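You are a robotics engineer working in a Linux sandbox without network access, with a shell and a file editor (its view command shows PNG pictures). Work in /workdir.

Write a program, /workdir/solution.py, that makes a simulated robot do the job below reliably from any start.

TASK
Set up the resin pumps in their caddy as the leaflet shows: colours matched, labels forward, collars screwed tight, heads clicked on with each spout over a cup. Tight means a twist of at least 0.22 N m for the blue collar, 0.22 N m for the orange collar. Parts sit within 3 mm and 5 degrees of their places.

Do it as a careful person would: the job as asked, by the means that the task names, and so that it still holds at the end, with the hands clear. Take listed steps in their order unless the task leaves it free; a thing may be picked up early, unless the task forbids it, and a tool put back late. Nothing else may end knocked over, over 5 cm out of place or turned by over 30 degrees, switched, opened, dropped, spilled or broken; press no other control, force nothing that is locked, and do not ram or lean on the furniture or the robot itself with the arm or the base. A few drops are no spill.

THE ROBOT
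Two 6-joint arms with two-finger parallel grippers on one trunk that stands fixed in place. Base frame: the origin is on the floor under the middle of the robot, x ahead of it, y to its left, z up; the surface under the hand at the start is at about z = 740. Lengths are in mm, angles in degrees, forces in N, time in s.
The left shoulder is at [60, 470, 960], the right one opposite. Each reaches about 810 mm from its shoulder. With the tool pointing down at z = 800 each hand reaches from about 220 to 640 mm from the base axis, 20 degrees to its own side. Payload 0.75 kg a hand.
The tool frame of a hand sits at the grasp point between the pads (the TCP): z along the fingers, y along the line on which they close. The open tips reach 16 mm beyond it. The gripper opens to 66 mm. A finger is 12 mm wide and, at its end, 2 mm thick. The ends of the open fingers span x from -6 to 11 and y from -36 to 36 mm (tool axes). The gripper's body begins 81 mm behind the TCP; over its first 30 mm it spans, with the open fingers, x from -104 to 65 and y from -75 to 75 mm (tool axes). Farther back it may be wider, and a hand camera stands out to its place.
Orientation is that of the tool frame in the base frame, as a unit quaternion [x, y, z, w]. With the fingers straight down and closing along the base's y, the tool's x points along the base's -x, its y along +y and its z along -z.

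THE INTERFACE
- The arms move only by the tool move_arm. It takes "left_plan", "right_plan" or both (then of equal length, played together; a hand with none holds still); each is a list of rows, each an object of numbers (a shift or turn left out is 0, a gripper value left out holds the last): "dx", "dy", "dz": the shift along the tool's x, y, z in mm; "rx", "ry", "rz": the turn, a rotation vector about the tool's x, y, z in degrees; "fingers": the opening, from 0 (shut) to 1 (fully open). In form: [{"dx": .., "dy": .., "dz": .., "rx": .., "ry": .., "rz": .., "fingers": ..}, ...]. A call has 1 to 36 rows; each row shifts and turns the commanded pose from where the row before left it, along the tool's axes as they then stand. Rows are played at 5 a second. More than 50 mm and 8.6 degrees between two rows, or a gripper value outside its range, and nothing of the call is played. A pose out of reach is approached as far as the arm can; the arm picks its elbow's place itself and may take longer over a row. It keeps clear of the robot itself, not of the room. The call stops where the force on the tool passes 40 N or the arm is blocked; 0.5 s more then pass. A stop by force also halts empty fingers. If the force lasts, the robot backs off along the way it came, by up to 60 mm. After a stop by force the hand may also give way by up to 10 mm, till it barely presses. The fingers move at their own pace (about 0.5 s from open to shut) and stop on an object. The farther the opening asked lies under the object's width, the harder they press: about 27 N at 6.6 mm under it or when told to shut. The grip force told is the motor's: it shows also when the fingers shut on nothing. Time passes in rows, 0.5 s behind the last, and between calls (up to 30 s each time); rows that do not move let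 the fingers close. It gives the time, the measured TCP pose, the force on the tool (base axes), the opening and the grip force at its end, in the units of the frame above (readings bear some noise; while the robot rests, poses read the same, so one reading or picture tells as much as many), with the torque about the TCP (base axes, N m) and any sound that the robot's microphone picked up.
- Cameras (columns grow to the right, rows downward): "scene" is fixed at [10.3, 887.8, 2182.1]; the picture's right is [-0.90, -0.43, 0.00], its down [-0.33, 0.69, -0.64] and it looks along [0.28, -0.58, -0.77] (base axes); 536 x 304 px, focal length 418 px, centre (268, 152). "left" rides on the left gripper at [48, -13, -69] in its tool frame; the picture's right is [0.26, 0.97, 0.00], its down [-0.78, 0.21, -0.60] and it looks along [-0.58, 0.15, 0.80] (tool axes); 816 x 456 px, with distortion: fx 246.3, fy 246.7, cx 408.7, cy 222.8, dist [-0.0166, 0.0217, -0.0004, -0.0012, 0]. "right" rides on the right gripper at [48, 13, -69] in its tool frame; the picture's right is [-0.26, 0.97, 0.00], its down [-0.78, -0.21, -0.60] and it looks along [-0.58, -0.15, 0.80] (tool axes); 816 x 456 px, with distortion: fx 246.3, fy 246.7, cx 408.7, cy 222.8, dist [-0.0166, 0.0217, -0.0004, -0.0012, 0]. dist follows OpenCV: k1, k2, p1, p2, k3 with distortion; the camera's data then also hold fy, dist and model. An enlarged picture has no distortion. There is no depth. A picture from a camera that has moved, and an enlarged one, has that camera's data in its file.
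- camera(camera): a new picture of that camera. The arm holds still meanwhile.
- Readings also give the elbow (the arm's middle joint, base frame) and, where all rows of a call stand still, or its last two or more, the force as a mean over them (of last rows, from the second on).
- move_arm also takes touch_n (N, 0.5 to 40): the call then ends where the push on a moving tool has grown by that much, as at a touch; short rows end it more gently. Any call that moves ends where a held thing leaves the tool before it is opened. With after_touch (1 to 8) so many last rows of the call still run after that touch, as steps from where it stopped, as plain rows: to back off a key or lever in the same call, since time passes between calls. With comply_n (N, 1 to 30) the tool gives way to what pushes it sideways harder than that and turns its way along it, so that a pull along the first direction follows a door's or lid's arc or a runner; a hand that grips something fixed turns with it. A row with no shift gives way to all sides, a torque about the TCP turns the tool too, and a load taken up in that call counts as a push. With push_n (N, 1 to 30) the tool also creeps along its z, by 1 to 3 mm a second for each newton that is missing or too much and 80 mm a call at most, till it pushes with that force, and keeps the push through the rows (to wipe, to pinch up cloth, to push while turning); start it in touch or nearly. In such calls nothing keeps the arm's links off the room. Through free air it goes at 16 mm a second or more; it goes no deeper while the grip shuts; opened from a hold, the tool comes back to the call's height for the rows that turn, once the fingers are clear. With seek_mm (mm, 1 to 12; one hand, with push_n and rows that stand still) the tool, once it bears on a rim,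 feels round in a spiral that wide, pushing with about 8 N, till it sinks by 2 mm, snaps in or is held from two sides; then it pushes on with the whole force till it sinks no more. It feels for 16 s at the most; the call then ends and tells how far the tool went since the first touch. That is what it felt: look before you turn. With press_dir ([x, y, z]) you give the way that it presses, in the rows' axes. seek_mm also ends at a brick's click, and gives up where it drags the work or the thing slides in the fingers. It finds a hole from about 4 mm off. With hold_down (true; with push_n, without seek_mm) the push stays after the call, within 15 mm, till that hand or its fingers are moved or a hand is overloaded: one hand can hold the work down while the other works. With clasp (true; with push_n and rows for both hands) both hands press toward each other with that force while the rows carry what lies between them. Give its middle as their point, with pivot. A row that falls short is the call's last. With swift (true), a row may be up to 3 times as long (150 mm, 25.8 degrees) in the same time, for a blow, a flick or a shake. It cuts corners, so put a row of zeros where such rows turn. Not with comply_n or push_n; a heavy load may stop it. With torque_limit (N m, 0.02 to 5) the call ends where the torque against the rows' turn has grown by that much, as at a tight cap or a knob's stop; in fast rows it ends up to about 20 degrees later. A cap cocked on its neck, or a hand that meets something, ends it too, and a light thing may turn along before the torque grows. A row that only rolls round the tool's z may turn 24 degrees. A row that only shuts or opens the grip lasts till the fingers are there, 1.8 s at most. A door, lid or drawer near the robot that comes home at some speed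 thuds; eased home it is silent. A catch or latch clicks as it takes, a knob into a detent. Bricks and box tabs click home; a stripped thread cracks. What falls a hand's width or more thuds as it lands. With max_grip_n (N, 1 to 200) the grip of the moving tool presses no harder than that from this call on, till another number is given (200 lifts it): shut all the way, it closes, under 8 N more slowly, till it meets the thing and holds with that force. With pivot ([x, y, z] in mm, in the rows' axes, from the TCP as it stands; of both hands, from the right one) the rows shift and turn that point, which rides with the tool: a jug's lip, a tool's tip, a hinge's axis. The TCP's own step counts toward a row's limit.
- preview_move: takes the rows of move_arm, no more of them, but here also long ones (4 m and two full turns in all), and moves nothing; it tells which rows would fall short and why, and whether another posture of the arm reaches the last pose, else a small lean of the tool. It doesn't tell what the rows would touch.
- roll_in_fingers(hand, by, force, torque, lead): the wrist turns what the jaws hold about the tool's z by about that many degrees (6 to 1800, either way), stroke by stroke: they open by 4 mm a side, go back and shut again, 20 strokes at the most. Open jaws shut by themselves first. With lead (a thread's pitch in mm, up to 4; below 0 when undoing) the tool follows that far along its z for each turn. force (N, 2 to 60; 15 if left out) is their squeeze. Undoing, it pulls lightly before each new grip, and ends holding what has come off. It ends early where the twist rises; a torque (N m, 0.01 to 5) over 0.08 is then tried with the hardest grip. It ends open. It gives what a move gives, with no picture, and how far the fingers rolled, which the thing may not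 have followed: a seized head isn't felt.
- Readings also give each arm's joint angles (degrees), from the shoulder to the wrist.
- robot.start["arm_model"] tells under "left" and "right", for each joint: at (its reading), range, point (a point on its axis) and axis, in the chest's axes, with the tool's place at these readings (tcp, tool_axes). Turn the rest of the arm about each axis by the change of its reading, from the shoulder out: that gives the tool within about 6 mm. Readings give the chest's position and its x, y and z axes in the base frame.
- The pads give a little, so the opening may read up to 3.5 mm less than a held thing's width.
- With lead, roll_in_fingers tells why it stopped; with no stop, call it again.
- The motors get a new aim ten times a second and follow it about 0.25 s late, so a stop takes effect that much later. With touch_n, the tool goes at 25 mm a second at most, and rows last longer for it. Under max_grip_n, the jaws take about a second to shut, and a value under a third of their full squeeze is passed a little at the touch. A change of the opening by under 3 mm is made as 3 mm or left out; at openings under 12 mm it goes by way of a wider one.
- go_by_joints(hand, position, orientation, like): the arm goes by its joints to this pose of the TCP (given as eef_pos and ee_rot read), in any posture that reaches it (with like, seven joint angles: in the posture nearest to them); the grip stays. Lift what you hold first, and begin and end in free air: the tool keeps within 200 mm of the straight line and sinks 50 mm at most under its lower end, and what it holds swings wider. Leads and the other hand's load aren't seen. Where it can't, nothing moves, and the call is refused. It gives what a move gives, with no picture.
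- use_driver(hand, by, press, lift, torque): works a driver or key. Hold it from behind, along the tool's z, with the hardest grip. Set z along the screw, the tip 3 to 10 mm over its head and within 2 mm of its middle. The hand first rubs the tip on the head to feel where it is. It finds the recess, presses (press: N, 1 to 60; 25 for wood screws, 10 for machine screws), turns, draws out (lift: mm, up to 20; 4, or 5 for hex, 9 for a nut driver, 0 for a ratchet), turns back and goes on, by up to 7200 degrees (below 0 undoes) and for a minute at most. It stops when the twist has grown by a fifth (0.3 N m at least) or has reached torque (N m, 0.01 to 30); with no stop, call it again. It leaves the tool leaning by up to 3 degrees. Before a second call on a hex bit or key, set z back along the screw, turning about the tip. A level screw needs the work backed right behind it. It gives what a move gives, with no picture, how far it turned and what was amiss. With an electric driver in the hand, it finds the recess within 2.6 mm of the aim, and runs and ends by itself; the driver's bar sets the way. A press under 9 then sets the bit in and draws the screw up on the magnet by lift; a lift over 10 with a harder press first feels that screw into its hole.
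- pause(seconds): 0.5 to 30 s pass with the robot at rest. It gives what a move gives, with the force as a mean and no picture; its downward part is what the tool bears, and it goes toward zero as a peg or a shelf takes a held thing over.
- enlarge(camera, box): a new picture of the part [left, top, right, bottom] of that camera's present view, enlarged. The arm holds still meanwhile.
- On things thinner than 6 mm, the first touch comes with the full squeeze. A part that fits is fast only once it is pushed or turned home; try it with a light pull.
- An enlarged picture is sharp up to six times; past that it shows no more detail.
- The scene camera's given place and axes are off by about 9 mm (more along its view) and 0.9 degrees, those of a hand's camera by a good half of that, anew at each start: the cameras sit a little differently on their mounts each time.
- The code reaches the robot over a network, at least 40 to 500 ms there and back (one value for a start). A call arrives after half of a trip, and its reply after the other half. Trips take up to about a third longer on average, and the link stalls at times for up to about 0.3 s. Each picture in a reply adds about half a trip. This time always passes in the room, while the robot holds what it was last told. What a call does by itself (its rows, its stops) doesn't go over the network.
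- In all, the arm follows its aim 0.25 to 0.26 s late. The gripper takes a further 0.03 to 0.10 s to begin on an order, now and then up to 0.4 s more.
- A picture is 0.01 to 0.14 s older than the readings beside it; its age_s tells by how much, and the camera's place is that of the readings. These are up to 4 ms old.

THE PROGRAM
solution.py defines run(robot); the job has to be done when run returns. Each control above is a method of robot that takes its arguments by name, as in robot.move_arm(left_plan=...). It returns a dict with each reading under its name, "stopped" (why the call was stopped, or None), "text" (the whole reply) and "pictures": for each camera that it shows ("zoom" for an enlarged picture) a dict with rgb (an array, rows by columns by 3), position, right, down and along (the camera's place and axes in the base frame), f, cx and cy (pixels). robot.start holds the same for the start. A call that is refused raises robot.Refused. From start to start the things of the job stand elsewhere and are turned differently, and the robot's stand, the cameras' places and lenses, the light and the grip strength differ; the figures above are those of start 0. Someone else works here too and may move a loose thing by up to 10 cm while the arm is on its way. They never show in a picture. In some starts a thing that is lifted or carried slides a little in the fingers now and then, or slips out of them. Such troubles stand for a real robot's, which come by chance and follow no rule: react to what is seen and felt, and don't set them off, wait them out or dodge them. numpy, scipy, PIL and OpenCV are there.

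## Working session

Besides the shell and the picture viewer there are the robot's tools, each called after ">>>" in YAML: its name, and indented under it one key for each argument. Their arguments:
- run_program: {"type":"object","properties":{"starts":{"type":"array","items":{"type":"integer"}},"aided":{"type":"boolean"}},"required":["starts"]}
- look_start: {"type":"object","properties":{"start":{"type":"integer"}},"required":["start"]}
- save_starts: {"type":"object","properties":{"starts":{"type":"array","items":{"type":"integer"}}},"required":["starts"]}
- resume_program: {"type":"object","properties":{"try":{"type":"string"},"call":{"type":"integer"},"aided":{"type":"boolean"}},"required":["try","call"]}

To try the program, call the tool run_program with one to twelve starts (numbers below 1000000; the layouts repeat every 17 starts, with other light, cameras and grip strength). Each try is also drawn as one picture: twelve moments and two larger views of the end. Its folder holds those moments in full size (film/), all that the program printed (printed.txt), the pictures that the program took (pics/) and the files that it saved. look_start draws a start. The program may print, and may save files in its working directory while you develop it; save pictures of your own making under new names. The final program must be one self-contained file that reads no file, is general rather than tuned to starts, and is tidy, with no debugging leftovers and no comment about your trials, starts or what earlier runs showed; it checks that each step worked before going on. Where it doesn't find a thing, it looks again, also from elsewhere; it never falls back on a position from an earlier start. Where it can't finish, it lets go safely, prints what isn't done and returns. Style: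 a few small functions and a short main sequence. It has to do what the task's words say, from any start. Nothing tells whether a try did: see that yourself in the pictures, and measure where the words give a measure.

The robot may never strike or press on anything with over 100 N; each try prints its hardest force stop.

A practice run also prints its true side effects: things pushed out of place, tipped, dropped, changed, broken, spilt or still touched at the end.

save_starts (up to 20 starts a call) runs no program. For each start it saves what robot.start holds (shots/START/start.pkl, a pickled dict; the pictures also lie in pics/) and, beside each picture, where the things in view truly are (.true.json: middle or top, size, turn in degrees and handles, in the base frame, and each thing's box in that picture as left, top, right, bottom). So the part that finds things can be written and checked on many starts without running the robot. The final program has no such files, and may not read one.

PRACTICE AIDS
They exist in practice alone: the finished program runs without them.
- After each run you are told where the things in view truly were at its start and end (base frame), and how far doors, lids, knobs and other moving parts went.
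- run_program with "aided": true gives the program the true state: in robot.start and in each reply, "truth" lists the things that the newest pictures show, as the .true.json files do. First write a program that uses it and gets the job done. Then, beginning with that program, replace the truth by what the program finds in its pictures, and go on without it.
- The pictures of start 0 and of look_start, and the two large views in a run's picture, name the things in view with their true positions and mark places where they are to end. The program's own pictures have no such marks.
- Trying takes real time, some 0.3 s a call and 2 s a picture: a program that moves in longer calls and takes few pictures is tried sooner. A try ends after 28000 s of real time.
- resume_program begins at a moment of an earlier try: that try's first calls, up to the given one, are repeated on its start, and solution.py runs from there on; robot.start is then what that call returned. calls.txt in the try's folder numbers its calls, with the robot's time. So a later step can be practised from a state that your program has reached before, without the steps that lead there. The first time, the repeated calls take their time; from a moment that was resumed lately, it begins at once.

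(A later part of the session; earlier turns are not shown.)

```bash
cd /workdir; cat src/f_plan.py src/h_grip.py
```

```text
# ---------------------------------------------------------------- reach and clearance

PADDING = 8


@functools.cache
def hand_balls(side, opening, padding):
    """Balls (x, y, z, radius) that cover a hand; the fingertips may come closer to things than the rest."""
    balls = []
    for piece in hand_pieces(side, opening):
        gap, radius = (7, -2) if piece.colour == "finger" else (3 * max(padding, 4), padding)
        balls += [(*point, radius) for point in piece.skin(gap)]
    return np.array(balls)


def arm_cloud(arm):
    """Points on the hand, forearm and upper arm."""
    links, limb = arm.links(arm.joints()), [(30, 0), (30, FOREARM + 30)]
    return np.vstack([carry(arm.pose(), arm.hand.cloud), carry(links[2], lathe(limb, "robot", FLANGE, 8).skin(20)),
                      carry(links[1], lathe(limb, "robot", np.eye(4), 8).skin(20))])


class Room:
    """What one arm has to keep clear of, leaving out the things named; the other arm may be about to descend."""

    def __init__(self, arm, *without, padding=PADDING, descent=0):
        self.arm, self.padding, other = arm, padding, arm.other()
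        things = world.solids(arm.hand, arm.held, other.hand, *without)
        clouds = [carry(thing.pose(), thing.cloud) for thing in things] + [np.zeros((1, 3))]
        if other.hand not in without:
            clouds += list(arm_cloud(other) - np.linspace((0, 0, 0), descent * UP, 1 + int(descent / 15))[:, None])
        self.tree = cKDTree(np.vstack(clouds), balanced_tree=False, compact_nodes=False)
        surveyed = all(thing.known for thing in world.all("rack", "bottle"))
        self.floor = TABLE if surveyed else TABLE + 165

    def gaps(self, points, radii=0.0, limit=40.0):
        """The least clearance, up to limit, of each stack of balls."""
        near = self.tree.query(points, distance_upper_bound=limit + np.max(radii))[0]
        x, y, z = np.moveaxis(points, -1, 0)
        robot = np.minimum(np.maximum(x - STAND_FRONT, z - STAND_TOP), np.hypot(x - MAST_X, y) - MAST_RADIUS)
        return np.minimum((np.min([near, robot, z - self.floor, 720 - np.abs(y)], axis=0) - radii).min(-1), limit)

    def clearance(self, q, opening, load=None, limit=40.0):
        """The clearance of the arm, and of a load given as points in the tool frame, at each q."""
        links, balls = self.arm.links(q), hand_balls(self.arm.side, round(opening), self.padding)
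        if load is not None:
            balls = np.vstack([balls, np.c_[load, np.ones(len(load))]])
        forearm = carry(links[2], np.linspace((0, 0, 0), (FOREARM, 0, 0), 7))
        return np.minimum(self.gaps(carry(links[-1], balls[:, :3]), balls[:, 3], limit), self.gaps(forearm, 45, limit))


def load_points(thing, in_hand):
    return carry(in_hand, thing.cloud[::len(thing.cloud) // 150 + 1]) if thing else None


def strain(q):
    """How awkward a posture is for fine work: 0 at ease, infinite where it will not do."""
    room = np.minimum(q - JOINT_LIMITS[0], JOINT_LIMITS[1] - q).min(-1)
    bend = np.abs(q[..., 4])
    cost = ramp(room, 25, 0) * 2 + ramp(bend, 35, 12) * 2 + ramp(q[..., 2], 55, 22) * 2 + ramp(np.abs(q[..., 3]), 60, 170)
    return np.where((room > 0) & (bend > 12) & (q[..., 2] > 22), cost, np.inf)


def travel(a, b):
    return norm((a - b) * (1, 1, 1, 0.7, 0.7, 0.5), axis=-1)


def postures(arm, *stages):
    """For stacks of poses that follow each other closely: the best joint angles of each, and their strain."""
    q = np.array([[arm.inverse(T, bend) for T in stages] for bend in (1, -1)])
    cost = strain(q).max(1)
    cost[np.abs(np.diff(q, axis=1)).max((1, 3), initial=0) > 60] = np.inf
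    best, each = cost.argmin(0), np.arange(cost.shape[1])
    return np.swapaxes(q[best, :, each], 0, 1), cost[best, each]


def joint_path(stops):
    """Joint angles along straight lines through the stops; while the wrist is almost straight, only its bend changes."""
    corners, bend = [stops[0]], np.eye(6)[4]
    for a, b in zip(stops, stops[1:]):
        if a[4] * b[4] < 0 or min(abs(a[4]), abs(b[4])) < 12:
            before, after = np.maximum(np.abs([a[4], b[4]]) - 12, 1e-6)
            middle = a + (b - a) * before / (before + after)
            corners += [middle + bend * (np.clip(end[4], -12, 12) - middle[4]) for end in (a, b)]
        corners.append(b)
    return np.vstack([np.linspace(a, b, int(travel(a, b) / 1.5) + 2)[1:] for a, b in zip(corners, corners[1:])])


def dangles(thing, grips):
    """Whether these grips take a bottle by its neck, so that it swings if the hand tips."""
    return (thing.kind == "bottle") & (norm(grips[..., :3, 3] - BOTTLE_WEIGHT, axis=-1) > 45)


def hanging(arm):
    return arm.held and dangles(arm.held, inv(arm.held.local)) and arm.held.pose()[2, 2] > 0.8


def levelled(arm, q, axis):
    """These postures with the tool turned about its grasp point so that an axis of it is upright; NaN where it cannot be."""
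    poses = arm.forward(q)
    poses[..., :3, :3] = aligning((poses[..., :3, :3] * axis[..., None, :]).sum(-1), UP)[..., :3, :3] @ poses[..., :3, :3]
    level = arm.inverse(poses, np.sign(q[..., 4]))
    return np.where((level > JOINT_LIMITS[0]) & (level < JOINT_LIMITS[1]), level, np.nan)


def route(arm, goal, opening):
    """Joint angles that lead clear of everything to goal, rising on the way where that is needed."""
    start, room = arm.joints(), Room(arm)
    load = load_points(arm.held, arm.held and arm.held.local)
    raised = [np.array([0, -lift, 0.3 * lift, 0, 0, 0]) for lift in (0, 6, 14, 26, 42)]
    vias = sorted(([start + a, goal + b] for a in raised for b in raised),
                  key=lambda via: travel(via[0], start) + travel(via[1], goal))
    scatter = raised[2] + np.random.default_rng(0).normal(size=(300, 2, 6)) * (14, 14, 18, 25, 25, 25)
    vias += list(np.array([start, goal]) + scatter[np.argsort(travel(scatter, 0).sum(1))])

    def clearance(q):
        swung = arm.forward(q)[:, None, :3, 3] - np.outer((60, 95), UP)
        return np.minimum(room.clearance(q, opening, load, 25), room.gaps(swung, 30) if hanging(arm) else 25)

    ends = clearance(np.array([start, goal]))
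    for level, margin, via in itertools.product((True, False)[not hanging(arm):], (22, 10), vias):
        path = joint_path(np.vstack([start, np.clip(via, *JOINT_LIMITS), goal]))
        path = levelled(arm, path, arm.held.local[:3, 2]) if level else path
        if np.all(np.abs(np.diff(np.vstack([start, path, goal]), axis=0)) < 8):
            need = np.minimum(np.minimum(ends[0] + travel(path, start) - 4, ends[1] + travel(path, goal) - 4), margin)
            if all(np.all(clearance(path[k::5]) >= need[k::5]) for k in range(min(5, len(path)))):
                return path
    raise Trouble(f"no clear way for the {arm.name} arm")


def follow_range(arm, room, poses, posture, opening):
    """The joint angles for as many of these tool poses as the arm can go through from a posture."""
    path = arm.inverse(poses, np.sign(posture[4]))
    good = np.isfinite(strain(path)) & (np.abs(np.diff(np.vstack([posture, path]), axis=0)).max(1) < 25)
    path = path[:np.r_[good, False].argmin()]
    return path[:np.r_[room.clearance(path, opening) > 6, False].argmin()] if len(path) else path


def go(arm, goal, opening=None):
    """Moves to these joint angles; the fingers keep their grip, or take this opening on the way."""
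    for _ in range(5):
        if abs(arm.readings[4]) < 5:
            bend_wrist(arm, np.sign(goal[4]))
        path = route(arm, goal, max(arm.opening, opening or 0))
        stopped = follow(arm, path, *((28, 6.5) if arm.held else (40, 8.2)), opening=opening)
        if stopped and stopped != FELL_SHORT:
            raise Trouble(f"the {arm.name} arm was stopped: {stopped}")
        if travel(arm.joints(), goal) < 12:
            return
    raise Trouble(f"the {arm.name} arm did not get there")


def park(arm):
    goal = arm.inverse(shift(270, 480 * arm.side, 1000) @ turn("y", 180), 1)
    if travel(arm.joints(), goal) > 10:
        go(arm, goal)


def viewpoints(arm, target, distance, slant, unlike=(), thing=None, descent=0):
    """Postures that show target from about this distance and slant, unlike the directions named: each (cost, posture) beats the last."""
    heading, tilt, roll, far = combos(range(0, 360, 20), (3, 18, 32, 46, 60, 72), range(0, 360, 30), (1, 1.3, 1.7, 2.3))
    sight = shift(*target) @ turn("z", heading) @ turn("y", 180 - tilt) @ turn("z", roll) @ shift(z=-distance * far)
    (q,), cost = postures(arm, sight @ turn("x", -22) @ inv(arm.camera.local))
    cost = cost / 2 + np.abs(tilt - slant) / 15 + (far - 1) * 3 + travel(q, arm.joints()) / 70
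    for direction in unlike:
        cost += 4 * ramp(angle_between(sight[:, :3, 2], direction), 50, 0)
    idle = () if arm.other().held else (arm.other().hand,)
    room, load = Room(arm, *idle, descent=descent), load_points(arm.held, arm.held and arm.held.local)
    marks = thing.marks(30) if thing else np.array([target])
    others, least = posed(world.solids(thing, arm.held, arm.hand, *idle)), np.inf
    for k in np.argsort(cost):
        if cost[k] < least and room.clearance(q[k], FULL_OPENING, load) > 25:
            eye = sight[k, :3, 3]
            hidden = np.mean(cast(eye, unit(marks - eye), others)[0] < norm(marks - eye, axis=1) - 8)
            if cost[k] + 6 * hidden < least:
                least = cost[k] + 6 * hidden
                yield least, q[k]


# ---------------------------------------------------------------- choosing grips

# Where each kind may be pinched: height on its axis, width, step between the headings that suit, and a cost.
GRIP_SITES = {"bottle": [(119, 27.4, 15, 0.0), (80, 56, 90, 1.0), (55, 56, 90, 1.0)],
              "pump": [(9, 14, 15, 0.0), (27, 8, 15, 0.3)],
              "collar": [(10, 35.7, 15, 0.0)],
              "head": [(19, 26, 15, 0.0), (2, 17, 15, 0.5)],
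              "cup": [(31, 35, 15, 0.0), (16, 32, 15, 0.5)]}
SQUEEZE = {"caddy": 200, "bottle": 200, "pump": 200, "collar": 200, "head": 200, "cup": 6}
HEADINGS = np.arange(0, 360, 15)
BACK_OFF = 45.0


def opening_for(width):
    return min(width + 20, FULL_OPENING)


def depth_inside(pieces, points):
    """How deep the deepest of the points lies in the pieces; below 0 if all are outside."""
    return max(-(points @ piece.planes[:, :3].T + piece.planes[:, 3]).max(1).min() for piece in pieces)


class Grips:
    """Tool poses in a thing's frame, by heading about its axis and by kind of grip, with widths and costs."""

    def __init__(self, poses, widths, costs=0.0, headings=HEADINGS):
        self.poses = turn("z", headings)[:, None] @ poses
        self.widths, self.costs = np.array(widths), costs + np.zeros(self.poses.shape[:2])

    def one(self, grip):
        return self.poses[grip], self.widths[grip[1]]


@functools.cache
def grips_on(thing):
    """The grips in which the fingers touch nothing of the thing but the place they pinch."""
    kinds = [(*site, lean, short) for site in GRIP_SITES[thing.kind] for lean in range(-180, 180, 10) for short in (0, 5, 10)]
    height, width, step, cost, lean, short = np.transpose(kinds)
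    grips = Grips(shift(z=height) @ turn("y", 180 + lean) @ shift(z=-short), width, cost + (short / 10) ** 2)
    hands = {width: hand_pieces(1, width + 5) + hand_pieces(-1, width + 5)[4:5] for width in set(width)}
    period = (SYMMETRY[thing.kind] or 15) // 15
    for heading, kind in itertools.product(range(period), range(len(kinds))):
        if HEADINGS[heading] % step[kind] or depth_inside(hands[width[kind]], carry(inv(grips.poses[heading, kind]), thing.cloud)) > -1.6:
            grips.costs[heading::period, kind] = np.inf
    return grips


class Options:
    """What it costs one arm to take a thing at pose T, or to leave it there, with each of the grips."""

    def __init__(self, arm, thing, T, rise, grips=None, padding=PADDING):
        self.arm, self.grips = arm, grips or grips_on(thing)
        self.room = Room(arm, thing, arm.other().hand, padding=padding)
        self.costs, self.checked = self.grips.costs.copy(), set()
        self.q, usable = np.zeros((3, *self.costs.shape, 6)), np.isfinite(self.costs)
        tool = T @ self.grips.poses[usable]
        self.q[:, usable], cost = postures(arm, tool @ shift(z=-BACK_OFF), tool, shift(z=rise) @ tool)
        self.costs[usable] += cost
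        self.dangles = dangles(thing, self.grips.poses[0])
        if thing.kind == "bottle":
            self.costs[usable] += 6 * ramp(norm((tool[:, :3, 3] - carry(T, BOTTLE_WEIGHT))[:, :2], axis=1), 15, 55)

    def check(self, grip):
        """Adds to a grip's cost for want of clearance; tells whether that was done before."""
        if grip in self.checked:
            return True
        self.checked.add(grip)
        back, at, up = self.q[:, grip[0], grip[1]]
        opening = opening_for(self.grips.widths[grip[1]])
        gap = self.room.clearance(at, opening, limit=16)
        if gap > 4:
            gap = min(gap, self.room.clearance(np.array([back, (back + at) / 2, (at + up) / 2, up]), opening, limit=16).min())
        self.costs[grip] += 3 * ramp(gap, 16, 4) ** 2 if gap > 4 else np.inf
        return False

    def ranked(self):
        """The usable grips, the cheapest first."""
        given = np.zeros(self.costs.shape)
        while np.isfinite((self.costs + given).min()):
            grip = np.unravel_index((self.costs + given).argmin(), given.shape)
            if self.check(grip):
                given[grip] = np.inf
                yield grip


def detour(options, a, b):
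    """What it costs to carry the thing between postures: more if the wrist bends over, or if a bottle would swing."""
    a, b = np.broadcast_arrays(a, b)
    cost = np.nan_to_num(ramp(travel(a, b), 90, 270) + 2.5 * (a[..., 4] * b[..., 4] < 0))
    risky = options.dangles & (np.abs(a[..., 4] * b[..., 4]) > 0)
    if risky.any():
        between = np.linspace(a[risky], b[risky], 5)[1:-1]
        axes = np.broadcast_to(options.grips.poses[..., 2, :3], a[..., :3].shape)[risky]
        cost[risky] += 4 * ~np.all(np.abs(levelled(options.arm, between, axes) - between) < 60, axis=(0, 2))
    return cost


def best_pair(take, leave, extra):
    """The cheapest grip for both taking and leaving a thing, given the extra cost of each heading it may end in."""
    turns = np.flatnonzero(np.isfinite(extra))
    ahead = (turns[:, None] + np.arange(len(HEADINGS))) % len(HEADINGS)
    extra = extra[turns, None, None] + detour(take, take.q[2], leave.q[2][ahead])
    while len(turns):
        totals = take.costs + leave.costs[ahead] + extra
        index, heading, kind = np.unravel_index(totals.argmin(), totals.shape)
        if not np.isfinite(totals.min()):
            break
        if take.check((heading, kind)) and leave.check((ahead[index, heading], kind)):
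            return totals.min(), (heading, kind)
    return np.inf, None


@functools.cache
def swept_hand(side, width):
    """The pieces of a hand as it closes on this width, and points on them."""
    pairs = zip(hand_pieces(side, width), hand_pieces(side, opening_for(width)))
    pieces = [Piece(np.vstack([shut.corners, wide.corners]), shut.colour) for shut, wide in pairs]
    return pieces, np.vstack([piece.skin(4 if piece.colour == "finger" else 16) for piece in pieces])


def hand_gap(giver, first, second):
    """How far apart two hands stay that hold one thing; each grip is a pose and a width."""
    pieces, points = swept_hand(giver.side, first[1])[0], swept_hand(-giver.side, second[1])[1]
    points = carry(inv(first[0]) @ second[0], points)
    fingers = [piece for piece in pieces if piece.colour == "finger"]
    return min(-depth_inside(fingers, points), -depth_inside([p for p in pieces if p not in fingers], points) - 6)


def best_handover(take, leave, extra):
    """The cheapest pair of grips for one hand to take a thing and the other to leave it: cost and both grips."""
    firsts, ends = list(itertools.islice(take.ranked(), 250)), list(itertools.islice(leave.ranked(), 250))
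    seconds = {}
    for (heading, kind), turned in itertools.product(ends, np.flatnonzero(np.isfinite(extra))):
        grip = ((heading - turned) % len(HEADINGS), kind)
        seconds[grip] = min(seconds.get(grip, np.inf), leave.costs[heading, kind] + extra[turned])
    best = (np.inf, None, None)
    if firsts and seconds:
        ways = take.grips.poses[tuple(np.transpose(firsts))][:, :3, 2], leave.grips.poses[tuple(np.transpose(list(seconds)))][:, :3, 2]
        facing = angle_between(ways[0][:, None], ways[1])
        costs = np.add.outer([take.costs[grip] for grip in firsts], list(seconds.values())) + 6 * ramp(facing, 130, 60) ** 2
        for i, j in zip(*np.unravel_index(np.argsort(costs, axis=None)[:4000], costs.shape)):
            if costs[i, j] >= best[0]:
                break
            first, second = firsts[i], list(seconds)[j]
            gap = hand_gap(take.arm, take.grips.one(first), leave.grips.one(second))
            if gap > 3 and costs[i, j] + 2 * ramp(gap, 9, 3) < best[0]:
                best = (costs[i, j] + 2 * ramp(gap, 9, 3), first, second)
    return best


# ---------------------------------------------------------------- planning a transfer

REST_SPOTS = [(245, 55), (250, 120), (330, 70), (490, -90), (260, -220), (260, 220), (270, -320), (520, -160)]
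LIFT = {"bottle": 45, "pump": 135, "collar": 40, "head": 40, "cup": 30}


class Place:
    """Where a thing is to go: a pose on a base (None for the table), and the extra cost of each heading.

    The heights are those above it at which to stop and look; below the last but 10 mm, the fit gets tight.
    """

    def __init__(self, thing, base, local, heights, extra=None):
        self.thing, self.base, self.local, self.heights, self.extra = thing, base, local, heights, extra
        if extra is None:
            self.extra = np.where((HEADINGS == 0) | (SYMMETRY[thing.kind] == 0), 0, np.inf)

    def pose(self):
        return self.base.pose() @ self.local if self.base else self.local

    def options(self):
        return [Options(arm, self.thing, self.pose(), self.heights[0]) for arm in world.arms]


def rest_places(thing, goal=None):
    """Free places where the thing can stand, each costed by the way on from there to a goal."""
    if thing.kind == "pump":
        places = [(world.one("rack"), shift(*RACK_HOLE[thing.colour]), (140, 26))]
    else:
        room, radius = Room(world.arms[0], thing, world.arms[1].hand), norm(thing.corners[:, :2], axis=1).max()
        places = [(None, shift(*spot, TABLE), (30, 10)) for spot in REST_SPOTS
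                  if room.tree.query((*spot, TABLE + 10))[0] > radius + 12]
    for where in places:
        place = Place(thing, *where, np.full(len(HEADINGS), 3.0))
        for turned in range(len(HEADINGS) if goal else 0):
            extra = np.roll(goal.extra, turned)
            place.extra[turned] += min(best_pair(*pair, extra)[0] for pair in zip(goal.options, place.options))
        yield place


def plan_transfer(thing, goal, padding):
    """The best first leg towards a place: its cost, the first hand's options and grip, the second hand's grip or None, and its end."""
    takes = [Options(arm, thing, thing.pose(), LIFT[thing.kind], padding=padding) for arm in world.arms]
    plans = [(np.inf, None, None, None, None)]

    def carrying(place):
        for take, leave in zip(takes, place.options):
            cost, grip = best_pair(take, leave, place.extra)
            plans.append((cost, take, grip, None, place))

    def passing(place):
        for take, leave in zip(takes, place.options[::-1]):
            cost, grip, second = best_handover(take, leave, place.extra)
            plans.append((cost + 6, take, grip, second, place))

    def least():
        return min(plans, key=lambda plan: plan[0])

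    if goal:
        carrying(goal)
    if least()[0] > 4.5:
        rests = [place for place in rest_places(thing, goal) if norm(place.pose()[:3, 3] - thing.pose()[:3, 3]) > 30]
        for place in rests:
            carrying(place)
        if least()[0] > 8 and goal:
            passing(goal)
        for place in sorted(rests, key=lambda place: place.extra.min())[:3]:
            if least()[0] > 8 + place.extra.min():
                passing(place)
    return least()


def meeting(giver, thing, grip):
    """The postures in which one hand offers the thing and the other waits short of this grip on it."""
    turns = np.zeros((1500, 4, 4)) + np.eye(4)
    turns[:, :3, :3] = Rotation.random(len(turns), random_state=0).as_matrix()
    spots = np.random.default_rng(0).uniform((280, -70, 960), (400, 70, 1050), (len(turns), 3))
    poses, taker, back = shift(*spots.T) @ turns, giver.other(), shift(z=-BACK_OFF)
    giving, first = postures(giver, poses @ inv(thing.local), poses @ inv(thing.local) @ back)
    taking, second = postures(taker, poses @ grip @ back, poses @ grip)
    apart = (giver.links(giving[0])[3] - taker.links(taking[1])[3])[:, 1, 3] * giver.side
    cost = first + second + 4 * ramp(apart, 300, 100) + travel(giving[0], giver.joints()) / 100
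    if thing.kind == "bottle":
        cost += angle_between(poses[:, :3, 2], UP) / 15
    rooms = Room(giver, taker.hand), Room(taker, giver.hand, thing)
    for k in np.argsort(cost)[:np.isfinite(cost).sum()]:
        if (rooms[0].clearance(giving[:, k], giver.opening, load_points(thing, thing.local)).min() > 25
                and rooms[1].clearance(taking[:, k], FULL_OPENING).min() > 25):
            return giving[0, k], taking[0, k]
    raise Trouble(f"the hands cannot meet over the {thing}")
```

```bash
cd /workdir; cat src/i_hands.py src/j_steps.py src/z_main.py | cut -c1-260 | head -c 29000
```

```text
# ---------------------------------------------------------------- taking and letting go

HEADROOM = {"bottle": 4, "pump": 4, "collar": 7.5, "head": 7.5, "cup": 4}  # how far above its place a thing may bear
NUDGED = np.array([1, 1, 0.1, 0.1, 0.1, 0.5])  # how far the work may have shifted a thing that stands in it


def has_moved(thing, before):
    change = untwist(inv(before) @ thing.pose())
    return norm(thing.middle() - carry(before, thing.centre)) > 14 or norm(change[3:]) > 14


def approach(arm, thing, grip, opening, posture):
    """Goes to a posture short of a grip and then closer, making sure that the thing is still there."""
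    before = thing.pose()
    make_way(arm)
    go(arm, posture, opening)
    for short in (BACK_OFF, 0.55 * BACK_OFF):
        settle(arm, thing.pose() @ grip @ shift(z=-short), 3, tries=2)
        if not recognise(arm, thing) or has_moved(thing, before):
            raise Trouble(f"the {thing} is not where it was")
    settle(arm, thing.pose() @ grip @ shift(z=-short), 2.5, tries=2)


def close_on(arm, thing, grip, width, posture):
    """Moves in from a posture short of the grip and pinches the thing."""
    approach(arm, thing, grip, opening_for(width), posture)
    if settle(arm, thing.pose() @ grip, 2.2, tries=4, blocked=7) < 5:
        centre(arm, thing.pose() @ grip)
        set_fingers(arm, 0, max_grip_n=SQUEEZE[thing.kind])
        if -7 < arm.opening - width < 8:
            return
    thing.loosen(spread(5, 5) if thing.kind in LIES else FLAT / 5)
    let_go(arm, opening_for(width))
    raise Trouble(f"the fingers did not get hold of the {thing}")


def hold(arm, thing, grip):
    """From now on the thing goes with this hand."""
    thing.put(arm.pose() @ inv(grip), spread(2, 3), arm)
    arm.held, arm.width = thing, arm.opening


def still_holds(arm):
    return arm.opening > arm.width - 5


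def check_grip(arm, *also):
    """Measures how the held thing sits in the fingers; gives whether it showed, and the picture, which takes in these points too."""
    thing = arm.held
    if not still_holds(arm):
        raise Trouble(f"the {thing} has slipped out of the fingers")
    thing.loosen(spread(1.5, 2))
    picture = photograph(arm, np.vstack([thing.marks(100, 15), *also]))
    return confirm(picture, thing) or refit(picture, thing), picture


def let_go(arm, opening):
    """Opens the fingers and draws them back."""
    if arm.held and arm.held.parent is arm:
        arm.held.put(arm.held.pose(), spread(3, 4))
    set_fingers(arm, opening)
    arm.held = None
    slide(arm, arm.pose() @ shift(z=-BACK_OFF))


def pick_up(thing, options, grip):
    arm, (pose, width) = options.arm, options.grips.one(grip)
    try:
        close_on(arm, thing, pose, width, options.q[0][grip])
    except Trouble:
        options.grips.costs[:, options.grips.widths == width] += 1
        raise
    thing.taken_from = thing.pose()
    hold(arm, thing, pose)
    slide(arm, shift(z=LIFT[thing.kind]) @ arm.pose(), 10)
    check_grip(arm)


def hand_over(giver, grip, width):
    """Passes what one hand holds to the other, which takes it with this grip."""
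    thing, taker = giver.held, giver.other()
    offering, waiting = meeting(giver, thing, grip)
    go(giver, offering)
    check_grip(giver)
    close_on(taker, thing, grip, width, waiting)
    hold(taker, thing, grip)
    let_go(giver, opening_for(giver.width))
    check_grip(taker)
    park(giver)


def landmarks(base):
    """The things that show where a base is: with a pump, also its bottle and the collar that is screwed onto that."""
    if base.kind != "pump":
        return [base]
    collar = world.one("collar", base.colour)
    return [world.one("bottle", base.colour), base] + [collar] * collar.fast


def compare(arm, place, watched):
    """Measures the held thing against the base of its place."""
    thing = arm.held
    seat = carry(place.pose(), thing.corners[thing.corners[:, 2] > -20] * 1.2)
    seen, *pictures = check_grip(arm, seat)
    if watched:
        pictures.append(photograph(arm.other(), np.vstack([thing.marks(100, 10 if seen else 40), seat])))
        seen = confirm(pictures[1], thing) or refit(pictures[1], thing) or seen
    if place.base and not seen:
        raise Trouble(f"the {thing} does not show in the fingers")
    if place.base and not sum(confirm(picture, mark) for picture in pictures for mark in landmarks(place.base)):
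        base = landmarks(place.base)[0]
        before = base.pose()
        if not recognise(arm.other() if watched else arm, base) or has_moved(base, before):
            raise Trouble(f"the {base} is not where it was")


def call_watcher(arm, place, directions):
    """Brings the other hand's camera to look at a place from a side not yet listed, and lists it; tells whether it could."""
    spot = place.pose()[:3, 3] + 20 * UP
    unlike = directions + [spot - arm.camera.pose()[:3, 3]]
    with contextlib.suppress(Trouble):
        watcher = look([arm.other()], spot, 160, 65, unlike, arm.held, place.heights[0])
        directions.append(spot - watcher.camera.pose()[:3, 3])
        landmarks(place.base)[0].loosen(NUDGED)
        return True


def wiggle(arm, point):
    """Moves this point of the tool round a small spiral and back to its middle; gives why it stopped, if it did."""
    angles = np.arange(0, 1100, 45)
    spiral = carry(turn("z", angles), [(1, 0, 0)])[:, 0] * np.interp(angles, (0, 900, 1080), (1.5, 4.5, 0))[:, None]
    return follow(arm, [fine_step(arm, point, aside, weights=(4, 4, 0.2)) for aside in spiral], 2, 1)


def ease_down(arm, goal, point, rim, loose=True):
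    """Lowers the tool towards goal in small steps till it bears on something; gives how far it stays above.

    Till it is past the rim, the wrist steers it; where a loose fit catches, it is wiggled once.
    """
    def miss():
        return (carry(goal, point) - carry(arm.pose(), point))[0]

    reach = -arm.screws(arm.pose()[:3, 3])[2, 1]
    pressed, waited, wiggles = 0, 0, int(loose)
    while miss()[2] < 1.5:
        height, steering, sink = -miss()[2], 0.7 * (-miss()[2] > rim - 3 and pressed < 3), 0
        if pressed < 0.66 * reach + 2 * (wiggles < loose) + 8 * (height > rim + 5):
            waited = waited + 1 if height < rim + 7 and steering * norm(miss()[:2]) > 1 and waited < 2 else 0
            sink, turning = 0 if waited else 3, untwist(goal @ inv(arm.pose()))[3:] * steering
            move = np.r_[miss()[:2] * steering, -sink]
            if follow(arm, [fine_step(arm, point, move, turning, (4, 4, 1 if sink else 0.2), sink > 0)]):
                raise Trouble(f"the {arm.name} hand was stopped")
        elif wiggles and height > 3:
            wiggle(arm, point)
            wiggles -= 1
        else:
            break
        sunk = height + miss()[2]
        pressed = 0 if sunk > 2.5 else max(pressed + sink - sunk, 0)
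    if pressed > 3:
        strain_by(arm, np.eye(6)[1] * (1 - pressed) / reach)
    return -miss()[2]


def askew(thing, place):
    return angle_between(thing.pose()[:3, 2], place.pose()[:3, 2]) > 8


def bring_over(arm, place):
    """Carries the held thing to above its place; gives the turn in which it will sit."""
    thing = arm.held
    grips = Grips(inv(thing.local)[None], [arm.width], place.extra[:, None])
    options = Options(arm, thing, place.pose(), place.heights[0], grips)
    options.costs += detour(options, arm.joints(), options.q[2])
    heading = next(options.ranked(), None)
    if heading is None:
        raise Trouble(f"the {thing} cannot be set down as it is held")
    make_way(arm)
    go(arm, options.q[2][heading])
    check_grip(arm)
    return turn("z", HEADINGS[heading[0]])


def lower(arm, place, heading, watched):
    """Lowers the held thing into its place, looking at both on the way; if it catches, lifts it again and gives False."""
    thing = arm.held
    for height in place.heights:
        compare(arm, place, watched)
        if askew(thing, place):
            return False
        goal = shift(z=height) @ place.pose() @ heading @ inv(thing.local)
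        settle(arm, goal, 2.5, carry(thing.local, -height * UP), tries=2, blocked=8)
    compare(arm, place, watched)
    above = ease_down(arm, place.pose() @ heading @ inv(thing.local), thing.local[:3, 3], height - 10)
    if above < HEADROOM[thing.kind] or not place.base:
        return True
    slide(arm, shift(z=place.heights[0] - above) @ arm.pose(), 10)
    return False


def set_down(arm, place):
    """Sets the held thing down in its place; starts anew, watched from another side, if it turns in the fingers or catches."""
    thing, directions = arm.held, []
    if place.base:
        thing.seats[place.base] = place.local
    for _ in range(4):
        heading = bring_over(arm, place)
        if not askew(thing, place) and lower(arm, place, heading, place.base and call_watcher(arm, place, directions)):
            thing.put(likeness(thing, place.pose() @ heading, thing.pose()), spread(2, 3), place.base)
            return make_way(arm)
    raise Trouble(f"the {thing} does not go into its place")


def draw_out(thing):
    """Drags a thing that no grip takes out into the open, with the closed fingertips on its top."""
    top = shift(*thing.middle()[:2], thing.marks(300)[:, 2].max() - 3)
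    lean, roll = combos(range(0, 51, 10), range(0, 360, 30))
    tips = Grips(turn("y", 180 + lean) @ turn("z", roll) @ shift(*-FINGERTIPS), 0 * lean, lean / 20)
    options = Options(by_nearness(thing.middle())[0], thing, top, 10, tips)
    arm, room, choices = options.arm, options.room, []
    drags = turn("z", HEADINGS)[:, None] @ shift(np.arange(10, 71, 10)) @ turn("z", -HEADINGS)[:, None]
    free = room.tree.query(carry(drags, thing.marks(60)))[0].min(2).sum(1) + room.tree.query(carry(drags[:, -1], top[:3, 3] + 70 * UP))[0][:, 0] * 3
    for grip, way in itertools.product(itertools.islice(options.ranked(), 25), range(len(HEADINGS))):
        path = follow_range(arm, room, drags[way] @ top @ tips.poses[grip], options.q[1][grip], 0)
        if len(path) == len(drags[way]) and in_work_area(carry(drags[way, -1], top[:3, 3]) - (60, 0, 0)):
            choices.append((options.costs[grip] + 2 * strain(path[-1]) - free[way] / 50, grip, way))
    if not choices:
        raise Trouble(f"no grip takes the {thing}")
    _, grip, way = min(choices)
    pose = inv(thing.pose()) @ top @ tips.poses[grip]
    approach(arm, thing, pose, 0, options.q[0][grip])
    settle(arm, shift(z=9) @ thing.pose() @ pose, 2, tries=3)
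    ease_down(arm, shift(z=-7) @ thing.pose() @ pose, FINGERTIPS, 8, loose=False)
    slide(arm, drags[way, -1] @ arm.pose(), 8)
    thing.put(drags[way, -1] @ thing.pose(), spread(8, 12))
    slide(arm, shift(z=BACK_OFF) @ arm.pose())


def carry_towards(thing, goal):
    """Takes a thing to its place or, failing that, to where it can be taken better."""
    for padding in (PADDING, 1):
        cost, options, grip, second, place = plan_transfer(thing, goal, padding)
        if np.isfinite(cost):
            break
    else:
        return draw_out(thing)
    arm = options.arm
    pick_up(thing, options, grip)
    if second:
        hand_over(arm, *options.grips.one(second))
        arm = arm.other()
    set_down(arm, place)
    let_go(arm, opening_for(arm.width))


def lay_aside(arm):
    """Lifts what the hand holds and leaves it in a free place or where it came from, as low as the hand can go."""
    thing = arm.held
    with contextlib.suppress(Trouble):
        slide(arm, shift(z=LIFT[thing.kind]) @ arm.pose())
    places = [*rest_places(thing), Place(thing, None, thing.taken_from, (LIFT[thing.kind], 10))]
    for spare, place in itertools.product((0, 5, 12, 30), places):
        with contextlib.suppress(Trouble):
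            if still_holds(arm):
                return set_down(arm, Place(thing, place.base, shift(z=spare) @ place.local, place.heights, place.extra))


def recover():
    """Empties the hands after a step has gone wrong."""
    for arm in world.arms:
        thing = arm.held
        if thing:
            if still_holds(arm):
                lay_aside(arm)
            lost = not still_holds(arm)
            with contextlib.suppress(Trouble):
                let_go(arm, opening_for(arm.width))
            thing.known = not lost


# ---------------------------------------------------------------- drawing the caddy within reach

WORK_PLACE = np.array([335.0, -75.0, 180.0])
LAG_PER_MM = 2.3


def flat_pose(place):
    return shift(place[..., 0], place[..., 1], TABLE) @ turn("z", place[..., 2])


@functools.cache
def caddy_grips(caddy):
    """Grips on the two inner pocket walls together, and for a long reach on one outer wall."""
    y, flip, lean, side = combos((12, 20, 28, 36, 44), (90, -90), range(-40, 41, 10), (-14, -7, 0, 7, 14))
    tips = turn("y", 180 + lean) @ turn("x", side) @ shift(z=-13)
    both = shift(0, y, 25 + np.abs(side) / 3) @ turn("z", flip) @ tips
    one = [shift(x, y, 26) @ turn("z", flip) @ tips for x in (-86, 86)]
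    cost = np.abs(side) / 5 + np.abs(lean) / 40
    grips = Grips(np.vstack([both] + one), np.repeat([52.5, 4.8, 4.8], len(y)), np.r_[cost, cost + 9, cost + 9], [0])
    hands = {width: hand_pieces(1, opening_for(width))[5:] for width in set(grips.widths)}
    cross_walls = caddy.cloud[np.abs(caddy.cloud[:, 1] - POCKET["blue"][1]) > 28]
    for kind, width in enumerate(grips.widths):
        gap = -depth_inside(hands[width], carry(inv(grips.poses[0, kind]), cross_walls))
        grips.costs[0, kind] += 2 * ramp(gap, 14, 5) if gap > 5 else np.inf
    return grips


def caddy_way(caddy, room):
    """Poses along which the caddy slides to the work place, as clear of other things as can be."""
    start = np.r_[caddy.pose()[:2, 3], WORK_PLACE[2] + wrap(yaw_of(caddy.pose()) - WORK_PLACE[2])]
    rim, draw = caddy.pieces[0].skin(14), np.random.default_rng(0)
    rim = rim[(rim[:, 2] < 8) & (np.abs(rim[:, :2] / (110, 75)).max(1) > 0.9)]
    best, least = np.array([start + (WORK_PLACE - start) * share for share in (0, 0.3, 0.6, 1)]), np.inf
    for trial in range(600):
        stops = best + draw.normal(size=(4, 3)) * np.outer((0, 1, 1, 0.3), (1, 1, 0.6)) * trial * (600 - trial) / 4000
        path = np.vstack([np.linspace(a, b, 12, endpoint=False) for a, b in zip(stops, stops[1:])] + [stops[-1]])
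        points = carry(flat_pose(path), rim)
        gaps = np.minimum(room.tree.query(points, distance_upper_bound=30)[0], points[..., 0] - STAND_FRONT).min(1)
        cost = (8 * np.maximum(ramp(gaps, 30, 0) - ramp(gaps[0], 30, 0) * (gaps[0] < 20) / 2, 0).max() ** 2 + 4 * ramp(gaps, 30, 0).mean()
                + norm(np.diff(stops, axis=0) * (1, 1, 1.5), axis=1).sum() / 150 + norm((stops[-1] - WORK_PLACE) / (15, 20, 8)) ** 2)
        if cost < least:
            best, least, way = stops, cost, path
    return flat_pose(way)


def haul(arm, room, poses, width):
    """Takes the hand that holds the caddy through these poses; gives by how much the caddy's turn lags at the end.

    The lag shows in how far the walls prise the fingers open, and the hand turns on by as much.
    """
    shut, lead, lag = arm.opening, 0, 0
    for part in np.array_split(poses, 3) + [poses[[-1] * 4]] * 2:
        turned = turn("z", np.linspace(lead, lag, len(part) + 1)[1:]) @ part
        turned[:, :3, 3] = part[:, :3, 3]
        path = follow_range(arm, room, turned, arm.joints(), width)
        stopped = not len(path) or follow(arm, path, 8, 3)
        lead, lag = lag, -np.sign(arm.torque[2]) * LAG_PER_MM * max(arm.opening - shut, 0) * (width > 10)
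        if stopped or len(path) < len(part):
            break
    return lag


def drag_caddy(caddy, leeway):
    """Takes the caddy by its pocket walls as far along its way as one grip allows; tells whether it was there."""
    arm = by_nearness(caddy.middle())[0]
    locate(caddy, 1, [arm])
    options = Options(arm, caddy, caddy.pose(), 10, caddy_grips(caddy))
    way = caddy_way(caddy, options.room)
    if norm(untwist(inv(caddy.pose()) @ way[-1]) / (22, 22, 99, 99, 99, 10)) < leeway:
        return True
    choices = []
    for grip in itertools.islice(options.ranked(), 60):
        width = options.grips.widths[grip[1]]
        path = follow_range(arm, options.room, way @ options.grips.poses[grip], options.q[1][grip], width)
        if len(path) > 3:
            choices.append((options.costs[grip] + strain(path).mean() - 12 * len(path) / len(way), grip, width, len(path)))
    if not choices:
        raise Trouble("the caddy is out of reach")
    _, grip, width, count = min(choices)
    close_on(arm, caddy, options.grips.poses[grip], width, options.q[0][grip])
    lag = haul(arm, options.room, way[:count if width > 10 else min(count, 12)] @ inv(way[0]) @ arm.pose(), width)
    T = shift(*arm.pose()[:3, 3]) @ turn("z", -lag) @ shift(*-arm.pose()[:3, 3]) @ arm.pose() @ inv(options.grips.poses[grip])
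    caddy.put(flat_pose(np.r_[T[:2, 3], yaw_of(T)]), FLAT / 3)
    relax(arm)
    let_go(arm, opening_for(width))
    return False

# ---------------------------------------------------------------- the steps of the leaflet

COLLAR_RESTING, COLLAR_HOME, COLLAR_GRIP, COLLAR_WIDTH = -3.7, -12.9, 15.0, 35.7
PITCH, STROKE, TIGHT = 3.0, 268, 0.3
HEAD_HOME, HEAD_TOP = 24.0, 25.0


def learn_label(bottle):
    """Looks at a bottle from one side after another till its label shows."""
    directions = []
    while len(directions) < 4 and not label_of(bottle):
        view(bottle, 55, directions)
    return label_of(bottle)


def place_for(thing, colour):
    """Where the leaflet puts a thing; None for a bottle whose label does not show."""
    caddy = world.one("caddy")
    if thing.kind == "bottle":
        if not learn_label(thing):
            return None
        thing.colour, face = label_of(thing)
        return Place(thing, caddy, shift(*POCKET[thing.colour], CADDY_FLOOR) @ turn("z", -90 * face), (48, 34))
    if thing.kind == "cup":
        return Place(thing, caddy, shift(*RING[colour], CADDY_FLOOR), (32, 18))
    if thing.kind == "pump":
        return Place(thing, world.one("bottle", colour), shift(z=BOTTLE_HEIGHT), (140, 26))
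    pump = world.one("pump", colour)
    if thing.kind == "collar":
        return Place(thing, pump, shift(z=COLLAR_RESTING), (54, 34, 16))
    forward = turn("z", yaw_of(caddy.pose()) - 90 - yaw_of(pump.pose()))
    return Place(thing, pump, shift(z=HEAD_HOME) @ forward, (32, 22))


def misplacement(thing, place):
    """How far a thing is from its place: aside and above in mm, tilted and turned in degrees."""
    T = inv(place.pose()) @ thing.pose()
    return norm(T[:2, 3]), T[2, 3], angle_between(T[:3, 2], UP), yaw_of(T) * (SYMMETRY[thing.kind] > 0)


def sits(thing, place):
    aside, above, tilted, turned = misplacement(thing, place)
    log("SITS", thing, np.array([aside, above, tilted, turned]))
    return aside < 4.5 and above < HEADROOM[thing.kind] and tilted < 8 and abs(turned) < 30


def centre_on(thing, base, doubt, height=None):
    """Takes a round thing to be upright on the axis of its base, at this height or as high as it was."""
    height = height or (inv(base.pose()) @ thing.pose())[2, 3]
    thing.put(likeness(thing, base.pose() @ shift(z=height), thing.pose()), doubt, base)


def install(thing, colour=None):
    """Brings a thing into its place and sees that it sits there."""
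    for _ in range(5):
        locate(thing, 1)
        place = place_for(thing, colour)
        if place and sits(thing, place):
            return thing.put(thing.pose(), spread(0.5, 0.5), place.base)
        world.snaps = 0
        carry_towards(thing, place)
    raise Trouble(f"the {thing} does not get to its place")


def from_above(thing, tool, width, headings=HEADINGS):
    """The arm, grip, width and posture with which a tool pose on a thing's axis is best reached."""
    grips, choices = Grips(tool[None], [width], 0.0, headings), []
    for arm in world.arms:
        options = Options(arm, thing, thing.pose(), 0, grips)
        choices += [(options.costs[grip] + abs(options.q[1][grip][5]) / 90, options, grip) for grip in options.ranked()]
    if not choices:
        raise Trouble(f"the {thing} cannot be reached from above")
    _, options, grip = min(choices, key=lambda choice: choice[0])
    return options.arm, thing, *grips.one(grip), options.q[0][grip]


def spin(arm, angle, pace, sink=0.0, **options):
    """Turns the tool about its axis by the last joint while it sinks by so much; gives why it stopped."""
    end = fine_step(arm, (0, 0, 0), -sink * UP, sinking=True) + angle * np.eye(6)[5]
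    return follow(arm, np.linspace(arm.joints(), end, int(abs(angle) / 5) + 2)[1:], 35, pace, **options)


def stroke(arm, collar, angle, pace, torque):
    """Takes a fresh grip on the collar and screws it on; tells whether it came to resist with this torque."""
    set_fingers(arm, opening_for(COLLAR_WIDTH))
    spin(arm, -STROKE / 2 - arm.readings[5], 8)
    goal = likeness(collar, collar.pose(), arm.pose() @ turn("y", 180)) @ shift(z=COLLAR_GRIP) @ turn("y", 180)
    settle(arm, goal, 2, tries=3)
    centre(arm, goal)
    set_fingers(arm, 0)
    if abs(arm.opening - COLLAR_WIDTH + 1) > 3:
        raise Trouble(f"the fingers have missed the {collar}")
    start, thread = arm.readings[5], max(collar.local[2, 3] - COLLAR_HOME, 0)
    stopped = spin(arm, angle, pace, min(angle * PITCH / 360, thread), torque_limit=torque)
    collar.local = shift(z=-min((arm.readings[5] - start) * PITCH / 360, thread)) @ collar.local
    log("ROLL", round(arm.readings[5] - start), torque, stopped)
    return "torque" in (stopped or "")


def tighten(collar):
    """Screws a collar down till it resists, proves the twist slowly, and sees that it is all the way down."""
    arm, *grip = from_above(collar, shift(z=COLLAR_GRIP) @ turn("y", 180), COLLAR_WIDTH)
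    bottle, pump = world.one("bottle", collar.colour), world.one("pump", collar.colour)
    close_on(arm, *grip)
    collar.put(shift(*collar.middle() - collar.centre), spread(1, 1), pump)
    try:
        tight = any(stroke(arm, collar, STROKE, 8, 0.15) and stroke(arm, collar, 20, 1, TIGHT) for _ in range(8))
    finally:
        let_go(arm, opening_for(COLLAR_WIDTH))
        centre_on(collar, pump, (0.4, 0.4, 3, 3, 3, 3))
        bottle.loosen(2 * NUDGED)
    locate(collar, 2)
    _, above, tilted, _ = misplacement(collar, place_for(collar, collar.colour))
    log("SITS screwed", tight, above + COLLAR_RESTING - COLLAR_HOME, tilted)
    if not tight or above + COLLAR_RESTING > COLLAR_HOME + 4.5 or tilted > 6:
        raise Trouble(f"the {collar} is not screwed tight")


def press_till_snap(arm):
    """Pushes straight down with the fingertips, harder and harder and rocking them in between, till something snaps."""
    per_newton, force = -np.degrees(arm.screws(carry(arm.pose(), FINGERTIPS)[0])[2]) / 1000 / JOINT_STIFFNESS, 0
    for more in (20, 5, 5):
        if not world.snaps:
            if strain_by(arm, more * per_newton):
                return
            force += more
        if not world.snaps and wiggle(arm, FINGERTIPS):
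            return
    strain_by(arm, -force * per_newton)


def click_on(head):
    """Presses a head onto its stem till it is heard to snap."""
    arm, _, grip, _, posture = from_above(head, shift(z=HEAD_TOP) @ turn("y", 180) @ shift(*-FINGERTIPS), 0)
    approach(arm, head, grip, 15, posture)
    goal = shift(*carry(head.pose(), HEAD_TOP * UP)[0]) @ turn("z", yaw_of(arm.pose())) @ turn("x", 180) @ shift(*-FINGERTIPS)
    settle(arm, goal @ shift(z=-6), 2, tries=3)
    ease_down(arm, goal @ shift(z=3), FINGERTIPS, 5, loose=False)
    press_till_snap(arm)
    slide(arm, arm.pose() @ shift(z=-BACK_OFF))
    head.loosen(spread(1, 4))
    if not world.snaps:
        raise Trouble(f"the {head} does not click")


def aim_spout(head):
    """Turns a head till its spout points at the ring."""
    for _ in range(5):
        head.loosen(spread(1, 3))
        locate(head, 2)
        turned = misplacement(head, place_for(head, head.colour))[3]
        log("SITS spout", turned)
        if abs(turned) < 2.2:
            return
        arm, *grip = from_above(head, shift(z=22) @ turn("y", 180), 26, [0, 180])
        close_on(arm, *grip)
        head.loosen(spread(1, 3))
        track(photograph(arm, head.marks(100, 12)), head)
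        turned = misplacement(head, place_for(head, head.colour))[3]
        spin(arm, turned, 1)
        head.local = head.local @ turn("z", -turned)
        let_go(arm, opening_for(26))
    raise Trouble(f"the spout of the {head} does not stay over its ring")


def fit_pump(pump):
    install(pump, pump.colour)
    centre_on(pump, pump.parent, spread(0.4, 0.4), BOTTLE_HEIGHT)


def fit_collar(collar):
    install(collar, collar.colour)
    tighten(collar)
    centre_on(collar, world.one("pump", collar.colour), spread(0.4, 0.4))
    collar.fast = True


def fit_head(head):
    if not head.fast:
        install(head, head.colour)
        aim_spout(head)
        click_on(head)
        head.fast = True
    aim_spout(head)


def bring_caddy():
    caddy = world.one("caddy")
    if not any(drag_caddy(caddy, leeway) for leeway in np.linspace(1, 1.8, 7)):
        raise Trouble("the caddy does not come within reach")
    world.one("rack").loosen(FLAT / 3)
    find_rack()
    check_loose_things()


def attempt(step, *arguments):
    """Does a step, and does it again from the beginning if it goes wrong; tells whether it worked."""
    for _ in range(4):
        try:
            step(*arguments)
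            return True
        except Exception as trouble:
            print(trouble)
            log(traceback.format_exc() if not isinstance(trouble, Trouble) else "")
                recover()
    return False


def furnish(robot):
    """Sets up the arms and the things to be found."""
    world.begin(robot)
    world.arms += [Arm("left", 1), Arm("right", -1)]
    world.things += [Thing("caddy", caddy_pieces()), Thing("leaflet", leaflet_pieces()),
                     Thing("rack", rack_pieces(*COLOURS)), Thing("board", board_pieces())]
    for colour in COLOURS:
        world.things += [Thing("bottle", bottle_pieces()), Thing("pump", pump_pieces(colour), colour),
                         Thing("collar", collar_pieces(colour), colour), Thing("head", head_pieces(colour), colour),
                         Thing("cup", cup_pieces())]


def fit_bottles():
    for bottle in sorted(world.all("bottle"), key=lambda bottle: bottle.middle()[0]):
        install(bottle)


def fit_cup(colour):
    ring = carry(world.one("caddy").pose(), (*RING[colour], 0))
    free = [cup for cup in world.all("cup") if cup.colour in (None, colour)]
    cup = min(free, key=lambda cup: (cup.colour != colour, norm(cup.middle() - ring)))
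    cup.colour = colour
    install(cup, colour)


def look_over():
    """Sees that the later steps have left spouts and cups as they should be."""
    for colour in COLOURS:
        fit_head(world.one("head", colour))
    for colour in COLOURS:
        fit_cup(colour)


def leaflet_steps():
    """What is to be done, in the order of the leaflet."""
    steps = [("bottles in their pockets", fit_bottles)]
    steps += [(f"{colour} pump in its bottle", fit_pump, world.one("pump", colour)) for colour in COLOURS]
    steps += [(f"{colour} collar tight", fit_collar, world.one("collar", colour)) for colour in COLOURS]
    steps += [(f"{colour} head clicked on", fit_head, world.one("head", colour)) for colour in COLOURS]
    return steps + [(f"cup under the {colour} spout", fit_cup, colour) for colour in COLOURS] + [("last look", look_over)]


def run(robot):
    furnish(robot)
    todo = [("finding the parts", survey), ("caddy within reach", bring_caddy)] + leaflet_steps()
    while todo and attempt(*todo[0][1:]):
        todo.pop(0)
    for arm in world.arms:
        attempt(park, arm)
    print("Not done: " + ", ".join(step[0] for step in todo) if todo else "All done.")
```

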